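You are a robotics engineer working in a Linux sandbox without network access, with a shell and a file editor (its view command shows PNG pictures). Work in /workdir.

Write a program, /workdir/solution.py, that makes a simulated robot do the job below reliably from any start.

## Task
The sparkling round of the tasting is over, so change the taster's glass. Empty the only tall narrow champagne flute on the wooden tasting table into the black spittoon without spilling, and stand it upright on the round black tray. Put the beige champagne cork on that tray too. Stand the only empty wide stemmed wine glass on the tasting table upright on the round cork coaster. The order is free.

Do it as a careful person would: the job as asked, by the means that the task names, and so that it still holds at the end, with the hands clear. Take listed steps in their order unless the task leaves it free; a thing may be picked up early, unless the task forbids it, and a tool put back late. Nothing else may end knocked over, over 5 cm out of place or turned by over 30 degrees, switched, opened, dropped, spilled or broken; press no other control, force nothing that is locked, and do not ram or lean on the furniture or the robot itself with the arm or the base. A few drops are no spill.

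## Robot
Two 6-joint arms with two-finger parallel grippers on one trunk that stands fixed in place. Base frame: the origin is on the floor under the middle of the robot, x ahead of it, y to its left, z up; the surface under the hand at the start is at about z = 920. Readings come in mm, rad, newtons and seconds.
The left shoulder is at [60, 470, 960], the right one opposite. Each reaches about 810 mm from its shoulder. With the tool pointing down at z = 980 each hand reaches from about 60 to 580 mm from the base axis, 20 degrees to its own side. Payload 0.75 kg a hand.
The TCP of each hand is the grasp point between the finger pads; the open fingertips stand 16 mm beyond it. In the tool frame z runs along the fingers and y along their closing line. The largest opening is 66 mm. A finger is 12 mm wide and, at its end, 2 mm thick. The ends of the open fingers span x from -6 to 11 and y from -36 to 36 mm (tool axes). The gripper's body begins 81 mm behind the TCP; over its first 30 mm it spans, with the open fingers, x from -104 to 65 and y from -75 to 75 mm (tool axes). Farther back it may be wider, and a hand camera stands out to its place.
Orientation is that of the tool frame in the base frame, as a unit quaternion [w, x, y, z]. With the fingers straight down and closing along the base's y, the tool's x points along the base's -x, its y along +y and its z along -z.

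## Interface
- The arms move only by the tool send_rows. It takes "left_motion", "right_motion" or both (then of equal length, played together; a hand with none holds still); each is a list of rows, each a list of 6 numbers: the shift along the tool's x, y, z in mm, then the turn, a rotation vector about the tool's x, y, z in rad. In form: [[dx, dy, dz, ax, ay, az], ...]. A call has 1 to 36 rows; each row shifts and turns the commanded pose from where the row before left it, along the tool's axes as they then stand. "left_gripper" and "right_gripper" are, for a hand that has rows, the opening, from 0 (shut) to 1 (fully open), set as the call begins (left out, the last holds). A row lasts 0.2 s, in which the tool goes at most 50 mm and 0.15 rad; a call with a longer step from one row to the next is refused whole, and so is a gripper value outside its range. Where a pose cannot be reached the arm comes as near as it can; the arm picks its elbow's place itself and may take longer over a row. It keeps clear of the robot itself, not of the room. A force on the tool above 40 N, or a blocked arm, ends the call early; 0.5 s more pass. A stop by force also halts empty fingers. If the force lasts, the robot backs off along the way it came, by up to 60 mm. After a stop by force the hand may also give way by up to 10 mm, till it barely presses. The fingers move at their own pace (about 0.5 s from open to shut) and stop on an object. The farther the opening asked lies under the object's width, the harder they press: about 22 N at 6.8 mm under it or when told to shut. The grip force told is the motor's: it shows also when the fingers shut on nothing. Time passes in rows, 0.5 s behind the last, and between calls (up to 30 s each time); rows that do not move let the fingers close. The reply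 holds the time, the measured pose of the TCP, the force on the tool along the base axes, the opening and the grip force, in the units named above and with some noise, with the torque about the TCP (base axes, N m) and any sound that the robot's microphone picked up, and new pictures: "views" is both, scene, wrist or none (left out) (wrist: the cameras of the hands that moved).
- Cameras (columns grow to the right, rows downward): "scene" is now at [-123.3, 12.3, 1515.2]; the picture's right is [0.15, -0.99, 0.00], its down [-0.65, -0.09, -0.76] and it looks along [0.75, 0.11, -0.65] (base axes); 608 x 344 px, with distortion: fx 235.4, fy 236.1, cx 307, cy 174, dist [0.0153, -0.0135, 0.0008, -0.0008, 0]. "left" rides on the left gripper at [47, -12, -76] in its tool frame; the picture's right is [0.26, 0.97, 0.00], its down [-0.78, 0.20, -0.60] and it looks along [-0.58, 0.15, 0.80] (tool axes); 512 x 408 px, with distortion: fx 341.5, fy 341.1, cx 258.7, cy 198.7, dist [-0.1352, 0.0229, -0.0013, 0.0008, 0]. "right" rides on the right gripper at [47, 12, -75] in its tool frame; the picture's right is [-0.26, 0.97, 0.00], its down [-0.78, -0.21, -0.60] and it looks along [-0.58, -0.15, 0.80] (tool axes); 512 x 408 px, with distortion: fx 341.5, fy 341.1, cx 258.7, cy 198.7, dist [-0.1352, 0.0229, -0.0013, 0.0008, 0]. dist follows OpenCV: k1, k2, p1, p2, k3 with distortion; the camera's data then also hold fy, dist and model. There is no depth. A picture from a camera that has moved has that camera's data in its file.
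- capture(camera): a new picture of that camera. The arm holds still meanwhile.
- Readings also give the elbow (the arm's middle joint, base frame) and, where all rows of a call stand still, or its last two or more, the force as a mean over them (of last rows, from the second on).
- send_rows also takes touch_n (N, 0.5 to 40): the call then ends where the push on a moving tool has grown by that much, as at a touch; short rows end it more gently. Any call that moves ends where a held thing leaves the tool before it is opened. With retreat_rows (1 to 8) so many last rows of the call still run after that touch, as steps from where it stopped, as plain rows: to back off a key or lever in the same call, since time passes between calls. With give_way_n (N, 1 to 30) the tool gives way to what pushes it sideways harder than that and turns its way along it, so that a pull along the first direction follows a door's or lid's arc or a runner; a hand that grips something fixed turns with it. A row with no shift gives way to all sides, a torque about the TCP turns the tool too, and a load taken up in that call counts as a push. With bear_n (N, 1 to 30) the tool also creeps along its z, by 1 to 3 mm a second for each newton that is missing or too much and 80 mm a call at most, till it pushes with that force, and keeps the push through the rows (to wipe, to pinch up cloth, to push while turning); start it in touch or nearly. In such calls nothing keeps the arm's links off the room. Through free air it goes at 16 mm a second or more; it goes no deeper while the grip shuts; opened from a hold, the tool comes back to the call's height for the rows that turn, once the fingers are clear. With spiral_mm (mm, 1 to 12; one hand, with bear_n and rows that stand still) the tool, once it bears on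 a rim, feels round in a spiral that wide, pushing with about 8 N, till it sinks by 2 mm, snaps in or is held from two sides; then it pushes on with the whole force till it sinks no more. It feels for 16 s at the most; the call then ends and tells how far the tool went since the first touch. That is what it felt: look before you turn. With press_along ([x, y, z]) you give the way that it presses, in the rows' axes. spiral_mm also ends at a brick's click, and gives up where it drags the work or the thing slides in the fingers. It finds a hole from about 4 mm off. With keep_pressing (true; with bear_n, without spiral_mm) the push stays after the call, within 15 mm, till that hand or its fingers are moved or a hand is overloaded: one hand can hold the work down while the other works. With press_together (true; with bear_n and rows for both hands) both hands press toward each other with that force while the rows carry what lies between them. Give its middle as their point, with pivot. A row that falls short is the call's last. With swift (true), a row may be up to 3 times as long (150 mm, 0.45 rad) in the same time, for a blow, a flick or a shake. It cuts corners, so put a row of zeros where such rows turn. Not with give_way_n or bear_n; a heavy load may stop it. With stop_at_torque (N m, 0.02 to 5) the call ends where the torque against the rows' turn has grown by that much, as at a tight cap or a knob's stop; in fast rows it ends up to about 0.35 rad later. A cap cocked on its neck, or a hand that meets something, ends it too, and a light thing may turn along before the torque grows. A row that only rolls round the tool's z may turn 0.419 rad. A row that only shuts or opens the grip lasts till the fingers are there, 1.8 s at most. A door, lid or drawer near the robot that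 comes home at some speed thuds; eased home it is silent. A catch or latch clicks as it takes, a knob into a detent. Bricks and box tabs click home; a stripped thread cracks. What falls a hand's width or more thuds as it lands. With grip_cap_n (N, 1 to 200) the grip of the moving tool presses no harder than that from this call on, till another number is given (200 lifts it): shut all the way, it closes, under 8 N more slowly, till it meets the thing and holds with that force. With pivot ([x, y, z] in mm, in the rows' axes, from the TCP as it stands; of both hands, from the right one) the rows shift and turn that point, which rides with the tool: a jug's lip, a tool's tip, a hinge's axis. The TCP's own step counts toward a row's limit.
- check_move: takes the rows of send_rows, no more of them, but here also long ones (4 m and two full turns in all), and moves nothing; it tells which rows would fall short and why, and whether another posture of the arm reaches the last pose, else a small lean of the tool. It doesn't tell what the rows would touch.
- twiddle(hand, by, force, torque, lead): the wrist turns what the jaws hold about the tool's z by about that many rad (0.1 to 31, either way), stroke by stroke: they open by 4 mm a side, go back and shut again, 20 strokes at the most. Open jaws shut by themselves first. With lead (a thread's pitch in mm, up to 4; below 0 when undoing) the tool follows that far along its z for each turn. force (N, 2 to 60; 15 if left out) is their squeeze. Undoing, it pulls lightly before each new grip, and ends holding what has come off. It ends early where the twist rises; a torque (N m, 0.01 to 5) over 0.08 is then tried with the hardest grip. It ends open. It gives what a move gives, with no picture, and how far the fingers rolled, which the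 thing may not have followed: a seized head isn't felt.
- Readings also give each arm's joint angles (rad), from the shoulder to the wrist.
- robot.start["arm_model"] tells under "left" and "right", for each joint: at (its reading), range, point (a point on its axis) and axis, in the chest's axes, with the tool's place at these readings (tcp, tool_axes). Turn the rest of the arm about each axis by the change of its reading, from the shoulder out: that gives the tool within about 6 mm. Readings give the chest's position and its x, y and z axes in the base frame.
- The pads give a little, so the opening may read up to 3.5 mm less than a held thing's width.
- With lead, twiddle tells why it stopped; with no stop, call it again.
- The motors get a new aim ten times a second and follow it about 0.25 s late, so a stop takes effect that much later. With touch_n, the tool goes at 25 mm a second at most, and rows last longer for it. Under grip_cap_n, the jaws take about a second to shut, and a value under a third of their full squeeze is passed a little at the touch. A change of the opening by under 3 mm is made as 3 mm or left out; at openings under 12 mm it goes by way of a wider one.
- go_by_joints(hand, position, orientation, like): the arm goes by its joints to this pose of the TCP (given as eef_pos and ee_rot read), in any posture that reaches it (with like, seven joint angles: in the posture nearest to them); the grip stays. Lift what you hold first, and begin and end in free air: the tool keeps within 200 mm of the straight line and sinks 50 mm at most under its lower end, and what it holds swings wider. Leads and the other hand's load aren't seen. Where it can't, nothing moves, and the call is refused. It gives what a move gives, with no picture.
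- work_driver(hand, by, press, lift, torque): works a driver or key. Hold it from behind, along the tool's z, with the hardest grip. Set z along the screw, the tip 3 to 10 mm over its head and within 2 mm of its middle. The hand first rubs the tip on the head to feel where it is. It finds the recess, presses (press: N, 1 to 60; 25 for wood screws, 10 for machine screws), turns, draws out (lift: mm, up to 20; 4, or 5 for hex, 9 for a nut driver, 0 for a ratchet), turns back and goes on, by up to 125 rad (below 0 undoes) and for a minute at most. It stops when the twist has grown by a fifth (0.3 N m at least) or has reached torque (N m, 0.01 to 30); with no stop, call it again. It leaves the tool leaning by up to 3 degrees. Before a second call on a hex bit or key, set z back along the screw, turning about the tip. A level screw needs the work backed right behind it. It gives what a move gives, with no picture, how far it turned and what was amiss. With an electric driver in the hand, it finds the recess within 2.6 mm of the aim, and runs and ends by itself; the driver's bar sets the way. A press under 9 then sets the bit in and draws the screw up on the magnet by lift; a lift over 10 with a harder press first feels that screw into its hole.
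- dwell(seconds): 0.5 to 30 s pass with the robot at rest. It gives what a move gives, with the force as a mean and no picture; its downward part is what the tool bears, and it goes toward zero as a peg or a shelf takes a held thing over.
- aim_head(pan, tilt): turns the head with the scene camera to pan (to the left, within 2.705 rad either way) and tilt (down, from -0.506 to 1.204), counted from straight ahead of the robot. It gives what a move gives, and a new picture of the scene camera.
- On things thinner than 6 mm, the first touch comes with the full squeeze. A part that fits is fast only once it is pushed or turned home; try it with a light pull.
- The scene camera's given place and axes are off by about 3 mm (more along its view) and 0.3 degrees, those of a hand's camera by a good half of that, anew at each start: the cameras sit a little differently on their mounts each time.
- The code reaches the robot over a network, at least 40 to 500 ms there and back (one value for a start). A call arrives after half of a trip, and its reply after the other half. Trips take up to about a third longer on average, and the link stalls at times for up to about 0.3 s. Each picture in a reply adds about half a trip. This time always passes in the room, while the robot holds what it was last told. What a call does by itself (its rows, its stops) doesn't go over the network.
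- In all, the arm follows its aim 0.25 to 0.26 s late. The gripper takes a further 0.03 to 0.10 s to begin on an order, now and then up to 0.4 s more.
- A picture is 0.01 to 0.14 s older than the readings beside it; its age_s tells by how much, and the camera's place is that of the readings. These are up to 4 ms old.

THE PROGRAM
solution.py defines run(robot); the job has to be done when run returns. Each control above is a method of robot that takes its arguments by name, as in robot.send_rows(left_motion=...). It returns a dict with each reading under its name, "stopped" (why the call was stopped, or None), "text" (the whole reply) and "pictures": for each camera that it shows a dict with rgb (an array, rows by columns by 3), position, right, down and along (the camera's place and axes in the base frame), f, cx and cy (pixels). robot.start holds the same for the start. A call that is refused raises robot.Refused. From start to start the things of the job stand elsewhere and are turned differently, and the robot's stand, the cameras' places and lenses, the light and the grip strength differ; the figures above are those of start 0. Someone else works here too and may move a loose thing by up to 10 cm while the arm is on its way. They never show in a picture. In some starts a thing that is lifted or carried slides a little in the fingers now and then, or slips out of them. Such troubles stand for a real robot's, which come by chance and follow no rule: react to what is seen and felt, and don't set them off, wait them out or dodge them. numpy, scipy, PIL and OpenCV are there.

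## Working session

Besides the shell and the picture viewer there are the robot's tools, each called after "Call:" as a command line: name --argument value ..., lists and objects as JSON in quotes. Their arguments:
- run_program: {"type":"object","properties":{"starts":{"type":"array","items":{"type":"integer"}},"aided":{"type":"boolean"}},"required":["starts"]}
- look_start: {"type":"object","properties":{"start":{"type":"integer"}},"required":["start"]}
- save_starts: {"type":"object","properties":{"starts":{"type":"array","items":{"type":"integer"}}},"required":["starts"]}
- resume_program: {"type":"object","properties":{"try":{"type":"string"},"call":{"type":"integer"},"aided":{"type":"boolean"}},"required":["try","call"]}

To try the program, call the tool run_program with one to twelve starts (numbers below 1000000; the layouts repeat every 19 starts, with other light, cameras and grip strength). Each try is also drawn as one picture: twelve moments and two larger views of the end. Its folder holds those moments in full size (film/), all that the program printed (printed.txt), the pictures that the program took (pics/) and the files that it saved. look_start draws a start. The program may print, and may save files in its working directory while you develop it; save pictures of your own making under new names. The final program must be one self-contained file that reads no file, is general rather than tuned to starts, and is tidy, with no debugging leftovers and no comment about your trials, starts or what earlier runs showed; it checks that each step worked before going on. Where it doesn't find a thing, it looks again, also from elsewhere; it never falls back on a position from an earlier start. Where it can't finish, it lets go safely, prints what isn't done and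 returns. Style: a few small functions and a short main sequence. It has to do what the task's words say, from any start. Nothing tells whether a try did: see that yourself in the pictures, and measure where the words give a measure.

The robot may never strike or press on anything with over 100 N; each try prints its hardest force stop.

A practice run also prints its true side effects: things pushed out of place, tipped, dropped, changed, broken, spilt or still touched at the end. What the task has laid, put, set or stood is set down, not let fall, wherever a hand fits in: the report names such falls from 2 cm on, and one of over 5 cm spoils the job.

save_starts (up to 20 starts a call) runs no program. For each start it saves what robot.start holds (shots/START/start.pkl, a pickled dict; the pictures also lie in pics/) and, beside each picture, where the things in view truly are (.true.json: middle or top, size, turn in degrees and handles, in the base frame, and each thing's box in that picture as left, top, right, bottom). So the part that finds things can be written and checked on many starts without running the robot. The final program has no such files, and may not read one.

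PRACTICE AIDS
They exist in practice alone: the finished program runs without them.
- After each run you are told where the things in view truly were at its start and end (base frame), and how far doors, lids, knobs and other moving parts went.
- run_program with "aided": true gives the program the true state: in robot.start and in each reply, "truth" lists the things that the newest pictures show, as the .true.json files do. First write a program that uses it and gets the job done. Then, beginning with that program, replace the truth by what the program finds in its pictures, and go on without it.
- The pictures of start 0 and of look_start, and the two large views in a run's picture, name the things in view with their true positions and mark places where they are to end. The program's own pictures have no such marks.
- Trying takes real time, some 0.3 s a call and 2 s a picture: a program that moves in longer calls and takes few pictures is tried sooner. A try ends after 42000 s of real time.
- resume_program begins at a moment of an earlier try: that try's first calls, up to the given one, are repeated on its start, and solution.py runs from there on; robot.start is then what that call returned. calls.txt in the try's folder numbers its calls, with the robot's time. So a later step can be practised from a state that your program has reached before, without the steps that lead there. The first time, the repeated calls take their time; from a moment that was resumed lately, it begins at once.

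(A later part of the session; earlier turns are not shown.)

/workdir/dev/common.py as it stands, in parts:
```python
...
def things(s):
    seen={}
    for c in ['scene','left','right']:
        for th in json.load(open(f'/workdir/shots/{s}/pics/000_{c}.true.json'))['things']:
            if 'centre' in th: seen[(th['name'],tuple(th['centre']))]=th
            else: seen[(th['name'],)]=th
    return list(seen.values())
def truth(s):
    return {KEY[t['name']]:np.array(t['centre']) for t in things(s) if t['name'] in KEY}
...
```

View /workdir/v/a.png

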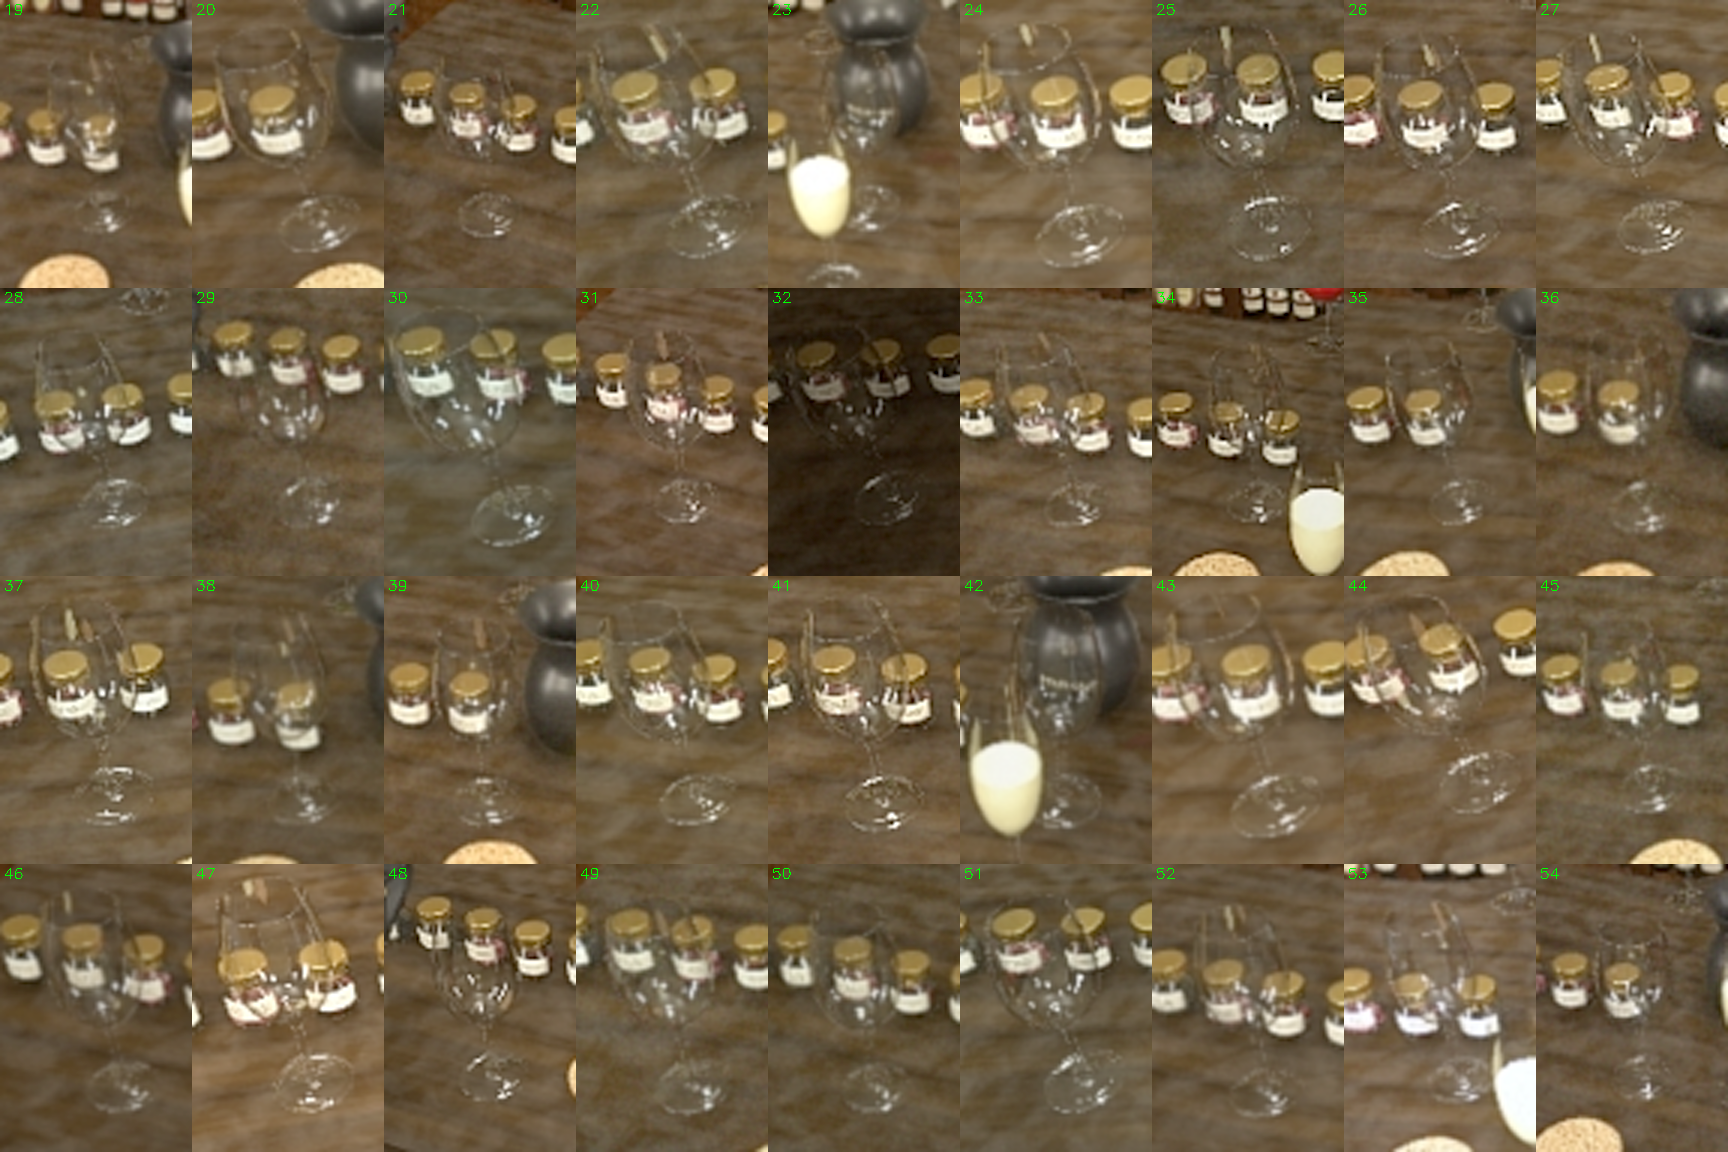

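```bash
cd /workdir; ls; ls dev runs; cat dev/common.py; cat dev/base0.py
```

```text
dev
pics
runs
shots
solution.py
start0
v
dev:
ba.py
base0.py
common.py
fit.py
lines.py
mont.py

runs:
002_start0
003_start18
003_start9
004_start9
005_start9
import pickle, json, numpy as np, os
KEY={'champagne flute':'flute','spittoon':'spit','round tray':'tray','champagne cork':'cork','white wine glass':'glass','coaster':'coaster'}
def load(s):
    return pickle.load(open(f'/workdir/shots/{s}/start.pkl','rb'))
def things(s):
    seen={}
    for c in ['scene','left','right']:
        for th in json.load(open(f'/workdir/shots/{s}/pics/000_{c}.true.json'))['things']:
            if 'centre' in th: seen[(th['name'],tuple(th['centre']))]=th
            else: seen[(th['name'],)]=th
    return list(seen.values())
def truth(s):
    return {KEY[t['name']]:np.array(t['centre']) for t in things(s) if t['name'] in KEY}
import cv2
from scipy.spatial.transform import Rotation as Rot
np.set_printoptions(precision=2, suppress=True, linewidth=200)
def pic(path):
    path=path.replace('.png','')
    c=json.load(open(path+'.json'))
    for k in('position','right','down','along','dist'): c[k]=np.array(c[k],float)
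    c['rgb']=cv2.imread(path+'.png')[:,:,::-1].copy()
    return c
def proj(c,P):
    P=np.asarray(P,float)
    d=P-c['position']
    z=d@c['along']; x=d@c['right']/z; y=d@c['down']/z
    k1,k2,p1,p2,k3=c['dist']; r2=x*x+y*y
    s=1+k1*r2+k2*r2*r2
    return np.stack([c['cx']+c['f']*(x*s+2*p1*x*y+p2*(r2+2*x*x)),c['cy']+c['fy']*(y*s+p1*(r2+2*y*y)+2*p2*x*y)],-1)
def ray(c,uv):
    K=np.array([[c['f'],0,c['cx']],[0,c['fy'],c['cy']],[0,0,1]])
    n=cv2.undistortPoints(np.asarray(uv,float).reshape(-1,1,2),K,np.array(c['dist'],float)).reshape(-1,2)
    return (n[:,:1]*c['right']+n[:,1:]*c['down']+c['along']).reshape(np.shape(uv)[:-1]+(3,))
def circ(x,y,z,r,n=48):
    a=np.linspace(0,2*np.pi,n); return np.c_[x+r*np.cos(a),y+r*np.sin(a),z+0*a]
def draw(im,c,P,s=1,col=(0,255,0)):
    ok=((P-c['position'])@c['along'])>5
    uv=(proj(c,P[ok])+.5)*s-.5
    uv=uv[np.abs(uv).max(1)<5000]
    if len(uv)>1: cv2.polylines(im,[(uv*16).astype(np.int32)],False,col,1,cv2.LINE_AA,4)
def big(c,s,g=1.0):
    im=cv2.resize(c['rgb'][:,:,::-1],None,fx=s,fy=s,interpolation=cv2.INTER_CUBIC)
    return (255*(im/255.)**g).astype(np.uint8)
def logpics(run):
    out=[]
    for tag,h,cp,cR,r in pickle.load(open(f'/workdir/runs/{run}/log.pkl','rb')):
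        if h in r['pictures']: out.append((tag,h,r))
    return out
def pose(r,h): return np.array(r[h+'_eef_pos']), Rot.from_quat(np.roll(r[h+'_ee_rot'],-1)).as_matrix()
def fixcam(c,r,h,w,lever=200):
    p,R=pose(r,h); W=p-lever*R[:,2]; E=Rot.from_rotvec(w).as_matrix(); c=dict(c)
    c['position']=W+E@(c['position']-W)
    for k in('right','down','along'): c[k]=E@c[k]
    return c
def rectify(c,xy,half=50,z0=900,z1=1160,s=3):
    d=np.r_[xy[:2]-c['position'][:2],0];d/=np.linalg.norm(d);side=np.array([d[1],-d[0],0])
    u,z=np.meshgrid(np.arange(-half,half,1/s),np.arange(z1,z0,-1/s))
    P=np.r_[xy[:2],0]+u[...,None]*side+z[...,None]*np.array([0,0,1.])
    uv=proj(c,P).astype(np.float32)
    im=cv2.remap(c['rgb'][:,:,::-1],uv[...,0],uv[...,1],cv2.INTER_CUBIC)
    im=(255*(im/255.)**.7).astype(np.uint8)
    for zz in range(920,z1,20):
        y=int((z1-zz)*s);cv2.line(im,(0,y),(12,y),(0,255,0));cv2.putText(im,str(zz-920),(12,y+4),0,.35,(0,255,0))
        cv2.line(im,(half*s-4,y),(half*s+4,y),(0,0,255));cv2.line(im,(half*s,y-4),(half*s,y+4),(0,0,255))
    return im
def joint_axes(model,q):
    R=np.eye(3);t=np.zeros(3);A=[];P=[]
    for i in (0,1,3,4,5,6):
        a=np.array(model['axis'][i]);p=np.array(model['point'][i])+[0,0,960]
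        A.append(R@a);P.append(R@p+t)
        Q=Rot.from_rotvec(a*(q[i]-model['at'][i])).as_matrix(); t=t+R@(p-Q@p);R=R@Q
    return np.array(A),np.array(P),R@(np.array(model['tcp'])+[0,0,960])+t
import numpy as np, pickle, time
from scipy.spatial.transform import Rotation as Rot
np.set_printoptions(precision=3, suppress=True, linewidth=200)
D=np.radians
def frame(heading, pitch, roll=0):
    z=np.array([np.cos(heading)*np.cos(pitch),np.sin(heading)*np.cos(pitch),-np.sin(pitch)])
    y=np.array([-np.sin(heading),np.cos(heading),0])
    return np.column_stack([np.cross(y,z),y,z])@Rot.from_rotvec([0,0,roll]).as_matrix()
def quat(R): return list(map(float,np.roll(Rot.from_matrix(R).as_quat(),1)))
def pose(r,h): return np.array(r[h+'_eef_pos']), Rot.from_quat(np.roll(r[h+'_ee_rot'],-1)).as_matrix()
B=np.array([[0,0,1.],[0,1,0],[-1,0,0]])
def ik(h,p,R,branch=-1):
    s=1 if h=='right' else -1
    w=p-200*R[:,2]-[60,-470*s,960]
    yaw=np.arctan2(w[1],w[0]);r=np.hypot(*w[:2]);d=np.hypot(r,w[2]);el=np.arctan2(w[2],r)
    a=np.arccos((305.9**2+d*d-300**2)/(2*305.9*d));b=np.arccos((300**2+d*d-305.9**2)/(2*300*d))
    M=Rot.from_euler('ZY',[yaw,b-el]).as_matrix().T@R@B.T
    a5=branch*np.arccos(M[0,0]);a4=np.arctan2(branch*M[1,0],-branch*M[2,0]);a6=np.arctan2(branch*M[0,1],branch*M[0,2])
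    q2=np.pi/2-el-a-0.196
    return np.array([s*yaw,q2,0,b-el+np.pi/2-q2,s*a4,a5,s*a6])
def rows(p0,R0,p1,R1,step=25,turn=0.1):
    rv=Rot.from_matrix(R0.T@R1).as_rotvec()
    n=int(max(1,np.ceil(np.linalg.norm(p1-p0)/step),np.ceil(np.linalg.norm(rv)/turn)))
    out=[];R=R0
    for i in range(n):
        out.append([*map(float,R.T@(p1-p0)/n),*map(float,rv/n)]);R=R@Rot.from_rotvec(rv/n).as_matrix()
    return out
LOG=[]
KEY={'champagne flute':'flute','spittoon':'spit','round tray':'tray','champagne cork':'cork','white wine glass':'glass','coaster':'coaster'}
def tr(r): return {KEY[t['name']]:np.array(t['centre']) for t in r.get('truth',[]) if t['name'] in KEY}
class Arm:
    def __init__(s,robot,h):
        s.robot=robot;s.h=h;s.r=robot.start;s.p,s.R=pose(s.r,h)
    def show(s,tag,r):
        LOG.append((tag,s.h,s.p.copy(),s.R.copy(),r)); s.r=r;h=s.h
        p,R=pose(r,h)
        print(tag,h,r['clock'],'cmd',s.p.round(1),'err',(p-s.p).round(1),np.degrees(Rot.from_matrix(R@s.R.T).as_rotvec()).round(1),'q',r[h+'_joint angles'],'F',r[h+'_wrist_force'],'M',r[h+'_moment'],'w',r[h+'_width'],r[h+'_grip_force'],r['stopped'])
    def joints(s,p,R,branch=-1):
        r=s.robot.go_by_joints(hand=s.h,position=list(map(float,p)),orientation=quat(R),like=list(map(float,ik(s.h,np.array(p,float),R,branch))))
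        s.p,s.R=np.array(p,float),R; s.show('joints',r)
    def go(s,p,R=None,step=25,turn=0.1,tag='go',grip=None,**kw):
        R=s.R if R is None else R
        p=np.array(p,float)
        if grip is not None: kw[s.h+'_gripper']=grip
        r=s.robot.send_rows(**{s.h+'_motion':rows(s.p,s.R,p,R,step,turn)},**kw)
        s.p,s.R=p,R; s.show(tag,r)
    def exact(s,p,R=None,n=2,views='none',**kw):
        p=np.array(p,float)
        s.go(p,R,**kw)
        for i in range(n):
            s.go(s.p+p-pose(s.r,s.h)[0],views=views if i==n-1 else 'none',tag='fix')
            print('    miss',(pose(s.r,s.h)[0]-p).round(1))
def dump(): pickle.dump(LOG,open('log.pkl','wb'))
```

```bash
cd /workdir; cat dev/lines.py; cat dev/fit.py; cat dev/ba.py; cat dev/mont.py; cat solution.py | tail -80
```

```text
from common import *
def segs(c,minlen=18):
    K=np.array([[c['f'],0,c['cx']],[0,c['fy'],c['cy']],[0,0,1]])
    K2=K.copy();K2[:2,2]+=30
    h,w=c['rgb'].shape[:2]
    m=cv2.initUndistortRectifyMap(K,np.array(c['dist'],float),None,K2,(w+60,h+60),cv2.CV_32FC1)
    g=cv2.cvtColor(c['rgb'],cv2.COLOR_RGB2GRAY)
    g=(255*(g/255.)**0.6).astype(np.uint8)
    g=cv2.remap(g,*m,cv2.INTER_LINEAR,borderMode=cv2.BORDER_REPLICATE)
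    L=cv2.createLineSegmentDetector().detect(g)[0].reshape(-1,2,2)
    ln=np.linalg.norm(L[:,0]-L[:,1],axis=1)
    mid=L.mean(1).round().astype(int)
    u,v=m[0][mid[:,1].clip(0,h+59),mid[:,0].clip(0,w+59)],m[1][mid[:,1].clip(0,h+59),mid[:,0].clip(0,w+59)]
    k=(ln>minlen)&(u>3)&(u<w-4)&(v>3)&(v<h-4)
    L=L[k];ln=ln[k]
    d=np.concatenate([(L-K2[:2,2])/[c['f'],c['fy']],np.ones(L.shape[:2]+(1,))],-1)@np.array([c['right'],c['down'],c['along']])
    n=np.cross(d[:,0],d[:,1]);n/=np.linalg.norm(n,axis=1)[:,None]
    m_=d.mean(1);m_/=np.linalg.norm(m_,axis=1)[:,None]
    return g,L,ln,n,m_
def orient(c):
    g,L,ln,n,mid=segs(c)
    def res(w):
        R=Rot.from_rotvec(w).as_matrix()
        nn=n@np.swapaxes(R,-1,-2); mm=mid@np.swapaxes(R,-1,-2)
        return nn/np.sqrt(1.0001-mm**2).clip(.25),nn,mm
    sig=np.hypot(0.004,0.35/ln)
    gr=np.radians(np.arange(-7,7.1,1))
    W=np.stack(np.meshgrid(gr,gr,gr),-1).reshape(-1,3)
    e=np.abs(res(W)[0]).min(-1)
    sc=(np.minimum(ln,120)*np.exp(-e**2/2/(sig**2+0.008**2))).sum(1)
    w=W[sc.argmax()]
    for it in range(15):
        e,nn,mm=res(w); ax=np.abs(e).argmin(1); i=np.arange(len(ax))
        J=np.cross(nn,np.eye(3)[ax])/np.sqrt(1.0001-mm[i,ax]**2).clip(.25)[:,None]
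        r=e[i,ax]; wt=1/sig**2/(1+(r/sig/2)**2)**2
        H=J.T@(J*wt[:,None])+np.eye(3)/0.06**2
        dw=-np.linalg.solve(H,J.T@(wt*r)+w/0.06**2)
        w=(Rot.from_rotvec(dw)*Rot.from_rotvec(w)).as_rotvec()
    im=cv2.cvtColor(g,cv2.COLOR_GRAY2BGR)
    for l,a,ok in zip(L,ax,np.abs(r)<2.5*sig):
        if ok: cv2.line(im,tuple(l[0].astype(int)),tuple(l[1].astype(int)),[(0,0,255),(0,255,0),(255,80,0)][a],2)
    return w,np.sqrt(np.diag(np.linalg.inv(H))),im
def corrected(c,w,lever=125):
    c=dict(c);R=Rot.from_rotvec(w).as_matrix()
    C=np.column_stack([c['right'],c['down'],c['along']])
    return c,R,C
if __name__=='__main__':
    from mont import mont
    ims=[]
    for f in ['000_left','006_left','007_left','008_left','009_left','010_left','012_left','013_left','004_scene','000_scene']:
        c=pic('/workdir/runs/002_start0/pics/'+f)
        w,s,im=orient(c); print(f,np.degrees(w),np.degrees(s)); ims.append(im)
    mont(ims[1:],'/workdir/v/a.png',3,0.9)
from common import *
from scipy.interpolate import PchipInterpolator
from scipy.ndimage import map_coordinates
PROF={
'glass':[(0,37),(2,37),(5,14),(12,5),(25,3.8),(70,3.8),(84,4.8),(90,9),(97,20),(108,30),(125,39.5),(145,42.5),(175,39.5),(212,31)],
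'flute':[(0,34),(2,34),(5,13),(12,5),(25,3.8),(60,3.8),(74,4.8),(80,8),(88,13),(100,20),(120,26.5),(150,29),(185,27),(217,23)],
'spit':[(0,50),(20,61),(55,70),(90,62),(122,47),(145,54),(167,68)],
}
def contour(prof,cam,base,zs,rings=(),n=24):
    """base (N,3); upright solid. returns uv (N,M,2), unit normals"""
    f=PchipInterpolator(*np.array(prof,float).T)
    r,s=f(zs),f(zs,1)
    d=cam['position']-base; rho=np.hypot(d[:,0],d[:,1])[:,None]; ph=np.arctan2(d[:,1],d[:,0])[:,None]
    cs=(r-s*(zs-d[:,2:]))/rho
    ok=np.abs(cs)<1; a=np.arccos(cs.clip(-1,1))
    a=np.c_[ph+a,ph-a];r,s,z,ok=np.r_[r,r],np.r_[s,s],np.r_[zs,zs],np.c_[ok,ok]
    P=np.stack([r*np.cos(a),r*np.sin(a),z+0*a],-1)+base[:,None]
    T=np.cross(np.stack([np.cos(a),np.sin(a),-s+0*a],-1),P-cam['position'])
    for z in rings:
        a=np.linspace(0,2*np.pi,n,endpoint=False)+ph
        P=np.concatenate([P,np.stack([f(z)*np.cos(a),f(z)*np.sin(a),z+0*a],-1)+base[:,None]],1)
        T=np.concatenate([T,np.stack([-np.sin(a),np.cos(a),0*a],-1)],1); ok=np.c_[ok,a*0==0]
    uv=proj(cam,P); t=proj(cam,P+T/np.linalg.norm(T,axis=-1,keepdims=True)*.1)-uv
    t/=np.linalg.norm(t,axis=-1,keepdims=True)+1e-12
    return uv,t,ok
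def tensor(c,sig=1.0,eps=1.5,pre=0.6):
    im=(255*(c['rgb']/255.)**.7).astype(np.float32)
    im=cv2.GaussianBlur(im,(0,0),pre)
    gx,gy=cv2.Scharr(im,-1,1,0)/32,cv2.Scharr(im,-1,0,1)/32
    J=cv2.GaussianBlur(np.stack([(gx*gx).mean(2),(gy*gy).mean(2),(gx*gy).mean(2)],-1),(0,0),sig)
    tr=J[...,0]+J[...,1]+eps**2
    return np.stack([(J[...,1]-J[...,0])/tr,-2*J[...,2]/tr],-1)
def sample(m,uv):
    uv=uv.astype(np.float32)
    return cv2.remap(m,uv[...,0],uv[...,1],cv2.INTER_LINEAR)
def score(m,uv,t,ok):
    v=sample(m,uv)
    s=v[...,0]*(t[...,0]**2-t[...,1]**2)+v[...,1]*2*t[...,0]*t[...,1]
    return (np.maximum(s,0)**3*ok)
def grid(c,span,step):
    ax=[np.arange(-s,s+1e-6,step) if s else np.zeros(1) for s in span]
    return np.asarray(c,float)+np.stack(np.meshgrid(*ax,indexing='ij'),-1).reshape(-1,3)
def search(c,m,prof,base,zs,rings,span=(18,18,18)):
    b=np.array(base,float)
    for sp,st in((span,3),((3,3,3),1),((1,1,1),.33)):
        G=grid(b,sp,st); sc=score(m,*contour(prof,c,G,zs,rings)).mean(1); b=G[sc.argmax()]
    return b,sc.max()
from common import *
from lines import orient, segs
from scipy.optimize import least_squares
from scipy.sparse import lil_matrix
import itertools, sys
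def axes(c): return np.column_stack([c['right'],c['down'],c['along']])
def ortho(M):
    u,s,v=np.linalg.svd(M);return u@v
def fingermask(c,h):
    m=np.full(c['rgb'].shape[:2],255,np.uint8); return m
def bundle(recs,verbose=True):
    cams=[]
    for tag,h,r in recs:
        c=r['pictures'][h]; w,sd,_=orient(c); cams.append((fixcam(c,r,h,w),w,h,r))
    sift=cv2.SIFT_create(2500,contrastThreshold=0.02); F=[]
    for c,*_ in cams:
        g=cv2.cvtColor(c['rgb'],cv2.COLOR_RGB2GRAY); g=(255*(g/255.)**.7).astype(np.uint8)
        k,d=sift.detectAndCompute(g,None); uv=np.array([x.pt for x in k]); rr=ray(c,uv); rr/=np.linalg.norm(rr,axis=1)[:,None]
        d=np.sqrt(d/d.sum(1,keepdims=True)); F.append((uv,d,rr))
    par={}
    def find(a):
        while par.setdefault(a,a)!=a: a=par[a]
        return a
    for i,j in itertools.combinations(range(len(cams)),2):
        S=F[i][1]@F[j][1].T; a=S.argmax(1); s=np.sort(S,1)[:,-2:]; ii=np.arange(len(a))
        ok=(S.argmax(0)[a]==ii)&((1-s[:,1])<0.5*(1-s[:,0])); ii=ii[ok];a=a[ok]
        if len(ii)<15: continue
        ni=(F[i][2][ii]@axes(cams[i][0]));nj=(F[j][2][a]@axes(cams[j][0]))
        E,m=cv2.findEssentialMat(ni[:,:2]/ni[:,2:],nj[:,:2]/nj[:,2:],np.eye(3),cv2.USAC_MAGSAC,.999,1/340)
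        if m is None or m.sum()<15: continue
        for x,y in zip(ii[m[:,0]>0],a[m[:,0]>0]): par[find((i,x))]=find((j,y))
    tracks={}
    for k in par: tracks.setdefault(find(k),[]).append(k)
    P=[];obs=[]
    for t in tracks.values():
        if len(t)<3 or len({i for i,_ in t})<len(t): continue
        A=0;b=0
        for i,k in t:
            M=np.eye(3)-np.outer(F[i][2][k],F[i][2][k]);A=A+M;b=b+M@cams[i][0]['position']
        c0=cams[t[0][0]][0]['position']; r0=F[t[0][0]][2][t[0][1]]
        ds=1/np.linspace(1/3500,1/100,200)
        e=sum(np.arccos((((c0+ds[:,None]*r0-cams[i][0]['position'])/np.linalg.norm(c0+ds[:,None]*r0-cams[i][0]['position'],axis=1)[:,None])@F[i][2][k]).clip(-1,1))**2 for i,k in t)/len(t)
        if e.min()>0.04**2: continue
        for i,k in t:
            v=F[i][2][k]@axes(cams[i][0]); obs.append((i,len(P),*(v[:2]/v[2])))
        P.append(c0+ds[e.argmin()]*r0)
    P=np.array(P);obs=np.array(obs);ci,pi,xy=obs[:,0].astype(int),obs[:,1].astype(int),obs[:,2:]
    C=np.array([c['position'] for c,*_ in cams]);R=np.array([ortho(axes(c)) for c,*_ in cams]);C0,R0,P0=C.copy(),R.copy(),P.copy();n=len(cams)
    def skew(v): return np.cross(np.eye(3)[None],v[:,None])
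    for it in range(40):
        d=P[pi]-C[ci];v=np.einsum('nij,ni->nj',R[ci],d);r=(v[:,:2]/v[:,2:]-xy)*340
        w=1/(1+(r**2).sum(1)/max(.5,8-it*.5)**2)**2*4*(v[:,2]>30)
        Jv=np.zeros((len(v),2,3));Jv[:,0,0]=Jv[:,1,1]=340/v[:,2];Jv[:,:,2]=-340*v[:,:2]/v[:,2:]**2
        Jp=Jv@R[ci].transpose(0,2,1);Jc=np.concatenate([-Jp,Jp@skew(d)],2)
        U=np.zeros((n,6,6));V=np.zeros((len(P),3,3));W=np.zeros((n,len(P),6,3));gc=np.zeros((n,6));gp=np.zeros((len(P),3))
        np.add.at(U,ci,np.einsum('n,nki,nkj->nij',w,Jc,Jc));np.add.at(V,pi,np.einsum('n,nki,nkj->nij',w,Jp,Jp));W[ci,pi]=np.einsum('n,nki,nkj->nij',w,Jc,Jp)
        np.add.at(gc,ci,np.einsum('n,nki,nk->ni',w,Jc,r));np.add.at(gp,pi,np.einsum('n,nki,nk->ni',w,Jp,r))
        e=np.c_[C-C0,Rot.from_matrix(R@R0.transpose(0,2,1)).as_rotvec()]; pw=1/np.array([5,5,5,.004,.008,.004])**2; pw=pw/(1+e**2*pw/4)
        U+=pw[:,:,None]*np.eye(6);gc+=pw*e;V+=np.eye(3)/200**2
        Vi=np.linalg.inv(V);Y=np.einsum('cpij,pjk->cpik',W,Vi)
        Yf=Y.transpose(0,2,1,3).reshape(n*6,-1);Wf=W.transpose(0,2,1,3).reshape(n*6,-1)
        S=-Yf@Wf.T
        for i in range(n):S[6*i:6*i+6,6*i:6*i+6]+=U[i]
        dc=-np.linalg.solve(S,gc.ravel()-Yf@gp.ravel());dp=-np.einsum('pij,pj->pi',Vi,gp+(Wf.T@dc).reshape(-1,3))
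        dc=dc.reshape(n,6);C+=dc[:,:3];R=Rot.from_rotvec(dc[:,3:]).as_matrix()@R;P+=dp
    sd=np.sqrt(np.diag(np.linalg.inv(S))).reshape(n,6)
    out=[]
    for i,(c,w0,h,r0) in enumerate(cams):
        c2=dict(c,position=C[i],right=R[i][:,0],down=R[i][:,1],along=R[i][:,2]); raw=r0['pictures'][h]
        wt=Rot.from_matrix(R[i]@ortho(axes(raw)).T).as_rotvec(); dt=C[i]-fixcam(raw,r0,h,wt)['position']
        if verbose: print(h,np.array(r0[h+'_joint angles'])[[0,1,3,4,5,6]],'w',np.degrees(wt),'line-ba',np.degrees(w0-wt),'dW',dt.round(1),'n',(w[ci==i]>1).sum(),'rms',np.median(np.linalg.norm(r[ci==i],axis=1)).round(2))
        out.append((h,r0,c2,wt,dt))
    return out
if __name__=='__main__':
    for run in sys.argv[1:]:
        pickle.dump(bundle(logpics(run)),open(f'/workdir/runs/{run}/ba.pkl','wb'))
import sys, cv2, numpy as np
def mont(files,out,cols=3,scale=1.0,crop=None,gamma=1.0):
    ims=[]
    for f in files:
        im=cv2.imread(f) if isinstance(f,str) else f
        if crop: im=im[crop[1]:crop[3],crop[0]:crop[2]]
        im=cv2.resize(im,None,fx=scale,fy=scale,interpolation=cv2.INTER_CUBIC if scale>1 else cv2.INTER_AREA)
        if gamma!=1: im=(255*(im/255.)**gamma).astype(np.uint8)
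        if isinstance(f,str): cv2.putText(im,f.split('/')[-1][:-4],(3,14),0,0.5,(0,255,0),1)
        ims.append(im)
    H=max(i.shape[0] for i in ims);W=max(i.shape[1] for i in ims)
    ims=[cv2.copyMakeBorder(i,0,H-i.shape[0],0,W-i.shape[1],0) for i in ims]
    while len(ims)%cols: ims.append(ims[0]*0)
    cv2.imwrite(out,np.vstack([np.hstack(ims[k:k+cols]) for k in range(0,len(ims),cols)]))
if __name__=='__main__':
    import argparse
    a=argparse.ArgumentParser();a.add_argument('f',nargs='+');a.add_argument('-o',default='/workdir/v/a.png');a.add_argument('-c',type=int,default=3);a.add_argument('-s',type=float,default=1);a.add_argument('-g',type=float,default=1);a.add_argument('--crop',type=int,nargs=4)
    a=a.parse_args(); mont(a.f,a.o,a.c,a.s,a.crop,a.g)
def ik(h,p,R,branch=-1):
    s=1 if h=='right' else -1
    w=p-200*R[:,2]-[60,-470*s,960]
    yaw=np.arctan2(w[1],w[0]);r=np.hypot(*w[:2]);d=np.hypot(r,w[2]);el=np.arctan2(w[2],r)
    a=np.arccos((305.9**2+d*d-300**2)/(2*305.9*d));b=np.arccos((300**2+d*d-305.9**2)/(2*300*d))
    M=Rot.from_euler('ZY',[yaw,b-el]).as_matrix().T@R@B.T
    a5=branch*np.arccos(M[0,0]);a4=np.arctan2(branch*M[1,0],-branch*M[2,0]);a6=np.arctan2(branch*M[0,1],branch*M[0,2])
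    q2=np.pi/2-el-a-0.196
    return np.array([s*yaw,q2,0,b-el+np.pi/2-q2,s*a4,a5,s*a6])
def rows(p0,R0,p1,R1,step=25,turn=0.1):
    rv=Rot.from_matrix(R0.T@R1).as_rotvec()
    n=int(max(1,np.ceil(np.linalg.norm(p1-p0)/step),np.ceil(np.linalg.norm(rv)/turn)))
    out=[];R=R0
    for i in range(n):
        out.append([*map(float,R.T@(p1-p0)/n),*map(float,rv/n)]);R=R@Rot.from_rotvec(rv/n).as_matrix()
    return out
LOG=[]
KEY={'champagne flute':'flute','spittoon':'spit','round tray':'tray','champagne cork':'cork','white wine glass':'glass','coaster':'coaster'}
def tr(r): return {KEY[t['name']]:np.array(t['centre']) for t in r.get('truth',[]) if t['name'] in KEY}
class Arm:
    def __init__(s,robot,h):
        s.robot=robot;s.h=h;s.r=robot.start;s.p,s.R=pose(s.r,h)
    def show(s,tag,r):
        LOG.append((tag,s.h,s.p.copy(),s.R.copy(),r)); s.r=r;h=s.h
        p,R=pose(r,h)
        print(tag,h,r['clock'],'cmd',s.p.round(1),'err',(p-s.p).round(1),np.degrees(Rot.from_matrix(R@s.R.T).as_rotvec()).round(1),'q',r[h+'_joint angles'],'F',r[h+'_wrist_force'],'M',r[h+'_moment'],'w',r[h+'_width'],r[h+'_grip_force'],r['stopped'])
    def joints(s,p,R,branch=-1):
        r=s.robot.go_by_joints(hand=s.h,position=list(map(float,p)),orientation=quat(R),like=list(map(float,ik(s.h,np.array(p,float),R,branch))))
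        s.p,s.R=np.array(p,float),R; s.show('joints',r)
    def go(s,p,R=None,step=25,turn=0.1,tag='go',grip=None,**kw):
        R=s.R if R is None else R
        p=np.array(p,float)
        if grip is not None: kw[s.h+'_gripper']=grip
        r=s.robot.send_rows(**{s.h+'_motion':rows(s.p,s.R,p,R,step,turn)},**kw)
        s.p,s.R=p,R; s.show(tag,r)
    def exact(s,p,R=None,n=2,views='none',**kw):
        p=np.array(p,float)
        s.go(p,R,**kw)
        for i in range(n):
            s.go(s.p+p-pose(s.r,s.h)[0],views=views if i==n-1 else 'none',tag='fix')
            print('    miss',(pose(s.r,s.h)[0]-p).round(1))
def dump(): pickle.dump(LOG,open('log.pkl','wb'))
def attempt(a,p,R,b):
    try: a.joints(p,R,b)
    except a.robot.Refused as e: print('REFUSED',a.h,p,ik(a.h,np.array(p,float),R,b),e)
def run(robot):
    T=tr(robot.start)
    L=Arm(robot,'left');R=Arm(robot,'right')
    for a in(L,R): a.go(a.p+[0,0,120],frame(0,D(55)))
    L.go([450,60,1350],frame(D(-45),0))
    R.go([260,-100,1340],frame(D(60),D(40)))
    R.go([220,-60,1340],frame(D(53),D(37),D(0)),views='both')
    L.go(L.p,frame(D(-45),0,D(90)),turn=.15,views='scene');R.go(R.p,views='wrist')
    L.go(L.p,frame(D(-45),0,D(0)),turn=.15)
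    L.go(L.p,frame(D(-45),0,D(-90)),turn=.15,views='scene');R.go(R.p,views='wrist')
    L.go(L.p,frame(D(-45),0,D(0)),turn=.15,grip=0,views='wrist');R.go(R.p,views='wrist')
    R.go(R.p+[30,50,0],frame(D(70),D(37)),views='wrist')
    L.go(L.p,grip=1)
    R.go([300,-470,1280],frame(0,D(55)))
    L.go([300,470,1280],frame(0,D(55)))
    for off in (0,2,5):
        L.go([450,470,1280],frame(D(off),D(10)))
        L.go([430,470,1340],frame(D(off),D(-45)),turn=.15)
        L.go([450,470,1280],frame(D(off),D(10)),turn=.15)
    attempt(L,[450,470,1280],frame(D(30),D(10)),-1)
    attempt(L,[450,470,1280],frame(D(-30),D(10)),-1)
    attempt(L,[400,200,1280],frame(D(-10),D(10)),-1)
    attempt(L,[300,470,1280],frame(0,D(55)),1)
    attempt(L,[450,60,1350],frame(D(-45),0),1)
    attempt(L,[300,470,1280],frame(0,D(55)),1)
    c=T['cork']
    for z,p in((150,90),(90,90),(50,90),(90,60),(50,60)):
        hd=np.arctan2(c[1]+470,c[0]-60)
        if z==150: R.go(c+[0,0,200],frame(hd,D(p)))
        R.exact(c+[0,0,z],frame(hd,D(p)),n=1,views='wrist')
    c=T['tray']; hd=np.arctan2(c[1]+470,c[0]-60)
    R.go(R.p+[0,0,100])
    R.go(c+[-140,0,150],frame(hd,D(60)),views='wrist')
    R.go(c+[-140,0,110],frame(hd+.3,D(40)),views='wrist')
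    dump()
```

```bash
cd /workdir; ls runs/003_start9/pics | head -80; python dev/mont.py shots/0/pics/000_scene.png shots/4/pics/000_scene.png shots/13/pics/000_scene.png shots/10/pics/000_scene.png -c 2 -s 1.5; python - <<'E'
import sys; sys.path.insert(0,'dev')
from common import *
for s in range(19):
    t=truth(s); print(s,{k:tuple(np.round(v[:2]).astype(int).tolist()) for k,v in sorted(t.items())})
for t in things(0): print(t)
E
```

```text
000_left.json
000_left.png
000_right.json
000_right.png
000_scene.json
000_scene.png
003_left.json
003_left.png
006_left.json
006_left.png
008_left.json
008_left.png
011_left.json
011_left.png
011_scene.json
011_scene.png
013_left.json
013_left.png
015_left.json
015_left.png
018_left.json
018_left.png
020_left.json
020_left.png
020_scene.json
020_scene.png
022_left.json
022_left.png
024_left.json
024_left.png
027_left.json
027_left.png
027_scene.json
027_scene.png
029_left.json
029_left.png
031_left.json
031_left.png
038_right.json
038_right.png
041_right.json
041_right.png
043_right.json
043_right.png
046_right.json
046_right.png
046_scene.json
046_scene.png
048_right.json
048_right.png
050_right.json
050_right.png
053_right.json
053_right.png
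055_right.json
055_right.png
055_scene.json
055_scene.png
057_right.json
057_right.png
059_right.json
059_right.png
062_right.json
062_right.png
062_scene.json
062_scene.png
064_right.json
064_right.png
066_right.json
066_right.png
0 {'coaster': (348, 303), 'cork': (303, 19), 'flute': (394, 142), 'glass': (487, 303), 'spit': (641, 201), 'tray': (491, -110)}
1 {'coaster': (349, 230), 'cork': (305, 75), 'flute': (395, 118), 'glass': (459, 271), 'spit': (612, 205), 'tray': (560, -107)}
2 {'coaster': (287, 273), 'cork': (306, 169), 'flute': (433, 197), 'glass': (424, 407), 'spit': (635, 204), 'tray': (403, -58)}
3 {'coaster': (290, 190), 'cork': (361, -44), 'flute': (337, 57), 'glass': (425, 258), 'spit': (505, 25), 'tray': (496, -255)}
4 {'coaster': (292, 384), 'cork': (296, 41), 'flute': (368, 220), 'glass': (495, 214), 'spit': (687, 243), 'tray': (515, -79)}
5 {'coaster': (358, 146), 'cork': (292, 34), 'flute': (418, 26), 'glass': (430, 283), 'spit': (586, 116), 'tray': (473, -188)}
6 {'coaster': (297, -116), 'cork': (260, -244), 'flute': (420, -55), 'glass': (373, 140), 'spit': (565, -109), 'tray': (439, -360)}
7 {'coaster': (305, 226), 'cork': (307, 26), 'flute': (432, 103), 'glass': (431, 289), 'spit': (598, 128), 'tray': (527, -141)}
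8 {'coaster': (397, 162), 'cork': (260, -105), 'flute': (286, 46), 'glass': (408, 395), 'spit': (561, 76), 'tray': (505, -191)}
9 {'coaster': (300, -123), 'cork': (255, -464), 'flute': (412, -190), 'glass': (448, 68), 'spit': (579, -156), 'tray': (536, -426)}
10 {'coaster': (408, 262), 'cork': (418, 94), 'flute': (336, 131), 'glass': (363, 390), 'spit': (641, 234), 'tray': (473, -85)}
11 {'coaster': (281, 206), 'cork': (282, -11), 'flute': (283, 82), 'glass': (384, 343), 'spit': (458, 73), 'tray': (506, -173)}
12 {'coaster': (309, 214), 'cork': (282, 56), 'flute': (430, 105), 'glass': (412, 386), 'spit': (598, 156), 'tray': (496, -116)}
13 {'coaster': (320, 97), 'cork': (288, -176), 'flute': (321, -26), 'glass': (382, 249), 'spit': (534, 53), 'tray': (473, -241)}
14 {'coaster': (314, 300), 'cork': (320, 94), 'flute': (445, 149), 'glass': (452, 413), 'spit': (633, 177), 'tray': (573, -96)}
15 {'coaster': (370, 317), 'cork': (317, -7), 'flute': (352, 185), 'glass': (519, 325), 'spit': (649, 157), 'tray': (523, -120)}
16 {'coaster': (312, 363), 'cork': (266, 131), 'flute': (471, 221), 'glass': (450, 346), 'spit': (643, 266), 'tray': (487, -19)}
17 {'coaster': (285, 290), 'cork': (282, 150), 'flute': (389, 155), 'glass': (419, 312), 'spit': (584, 261), 'tray': (469, -65)}
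18 {'coaster': (289, 21), 'cork': (270, -129), 'flute': (440, -124), 'glass': (429, 106), 'spit': (622, -128), 'tray': (526, -392)}
{'name': 'champagne flute', 'centre': [394.0, 142.0, 1028.0], 'size': [68.0, 68.0, 217.0], 'yaw': -23.0, 'tilt': 0, 'foot_top_z': [920.0, 1137.0]}
{'name': 'spittoon', 'centre': [641.0, 201.0, 1003.0], 'size': [144.0, 140.0, 167.0], 'yaw': 77.0, 'tilt': 0, 'foot_top_z': [920.0, 1087.0]}
{'name': 'round tray', 'centre': [491.0, -110.0, 932.0], 'size': [290.0, 290.0, 24.0], 'yaw': -90.0, 'tilt': 0, 'foot_top_z': [920.0, 944.0], 'box': [515, 77, 538, 116]}
{'name': 'champagne cork', 'centre': [303.0, 19.0, 944.0], 'size': [32.0, 32.0, 48.0], 'yaw': -179.0, 'tilt': 0, 'foot_top_z': [920.0, 968.0]}
{'name': 'white wine glass', 'centre': [487.0, 303.0, 1026.0], 'size': [86.0, 84.0, 212.0], 'yaw': 10.0, 'tilt': 0, 'foot_top_z': [920.0, 1132.0]}
{'name': 'coaster', 'centre': [348.0, 303.0, 923.0], 'size': [100.0, 100.0, 6.0], 'yaw': 174.0, 'tilt': 0, 'foot_top_z': [920.0, 926.0]}
{'name': 'jar lid', 'centre': [582.0, 489.0, 981.0], 'size': [46.0, 46.0, 13.0], 'yaw': -94.0, 'tilt': 0, 'foot_top_z': [974.0, 987.0]}
{'name': 'jar lid', 'centre': [578.0, 411.0, 981.0], 'size': [46.0, 46.0, 13.0], 'yaw': -87.0, 'tilt': 0, 'foot_top_z': [974.0, 987.0]}
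{'name': 'jar lid', 'centre': [584.0, 567.0, 981.0], 'size': [46.0, 46.0, 13.0], 'yaw': -92.0, 'tilt': 0, 'foot_top_z': [974.0, 987.0]}
{'name': 'aroma jar', 'centre': [582.0, 489.0, 952.0], 'size': [54.0, 54.0, 64.0], 'yaw': -94.0, 'tilt': 0, 'foot_top_z': [920.0, 984.0]}
{'name': 'aroma jar', 'centre': [578.0, 411.0, 952.0], 'size': [54.0, 54.0, 64.0], 'yaw': -87.0, 'tilt': 0, 'foot_top_z': [920.0, 984.0]}
{'name': 'jar lid', 'centre': [580.0, 333.0, 981.0], 'size': [46.0, 46.0, 13.0], 'yaw': -96.0, 'tilt': 0, 'foot_top_z': [974.0, 987.0]}
{'name': 'aroma jar', 'centre': [584.0, 567.0, 952.0], 'size': [54.0, 54.0, 64.0], 'yaw': -92.0, 'tilt': 0, 'foot_top_z': [920.0, 984.0]}
{'name': 'dark chocolate', 'centre': [577.0, -379.0, 933.0], 'size': [27.0, 27.0, 17.0], 'yaw': -157.0, 'tilt': 0, 'foot_top_z': [925.0, 942.0], 'box': [383, 226, 409, 251]}
{'name': 'jar lid', 'centre': [582.0, 645.0, 981.0], 'size': [46.0, 46.0, 13.0], 'yaw': -101.0, 'tilt': 0, 'foot_top_z': [974.0, 987.0]}
{'name': 'aroma jar', 'centre': [580.0, 333.0, 952.0], 'size': [54.0, 54.0, 64.0], 'yaw': -96.0, 'tilt': 0, 'foot_top_z': [920.0, 984.0]}
```

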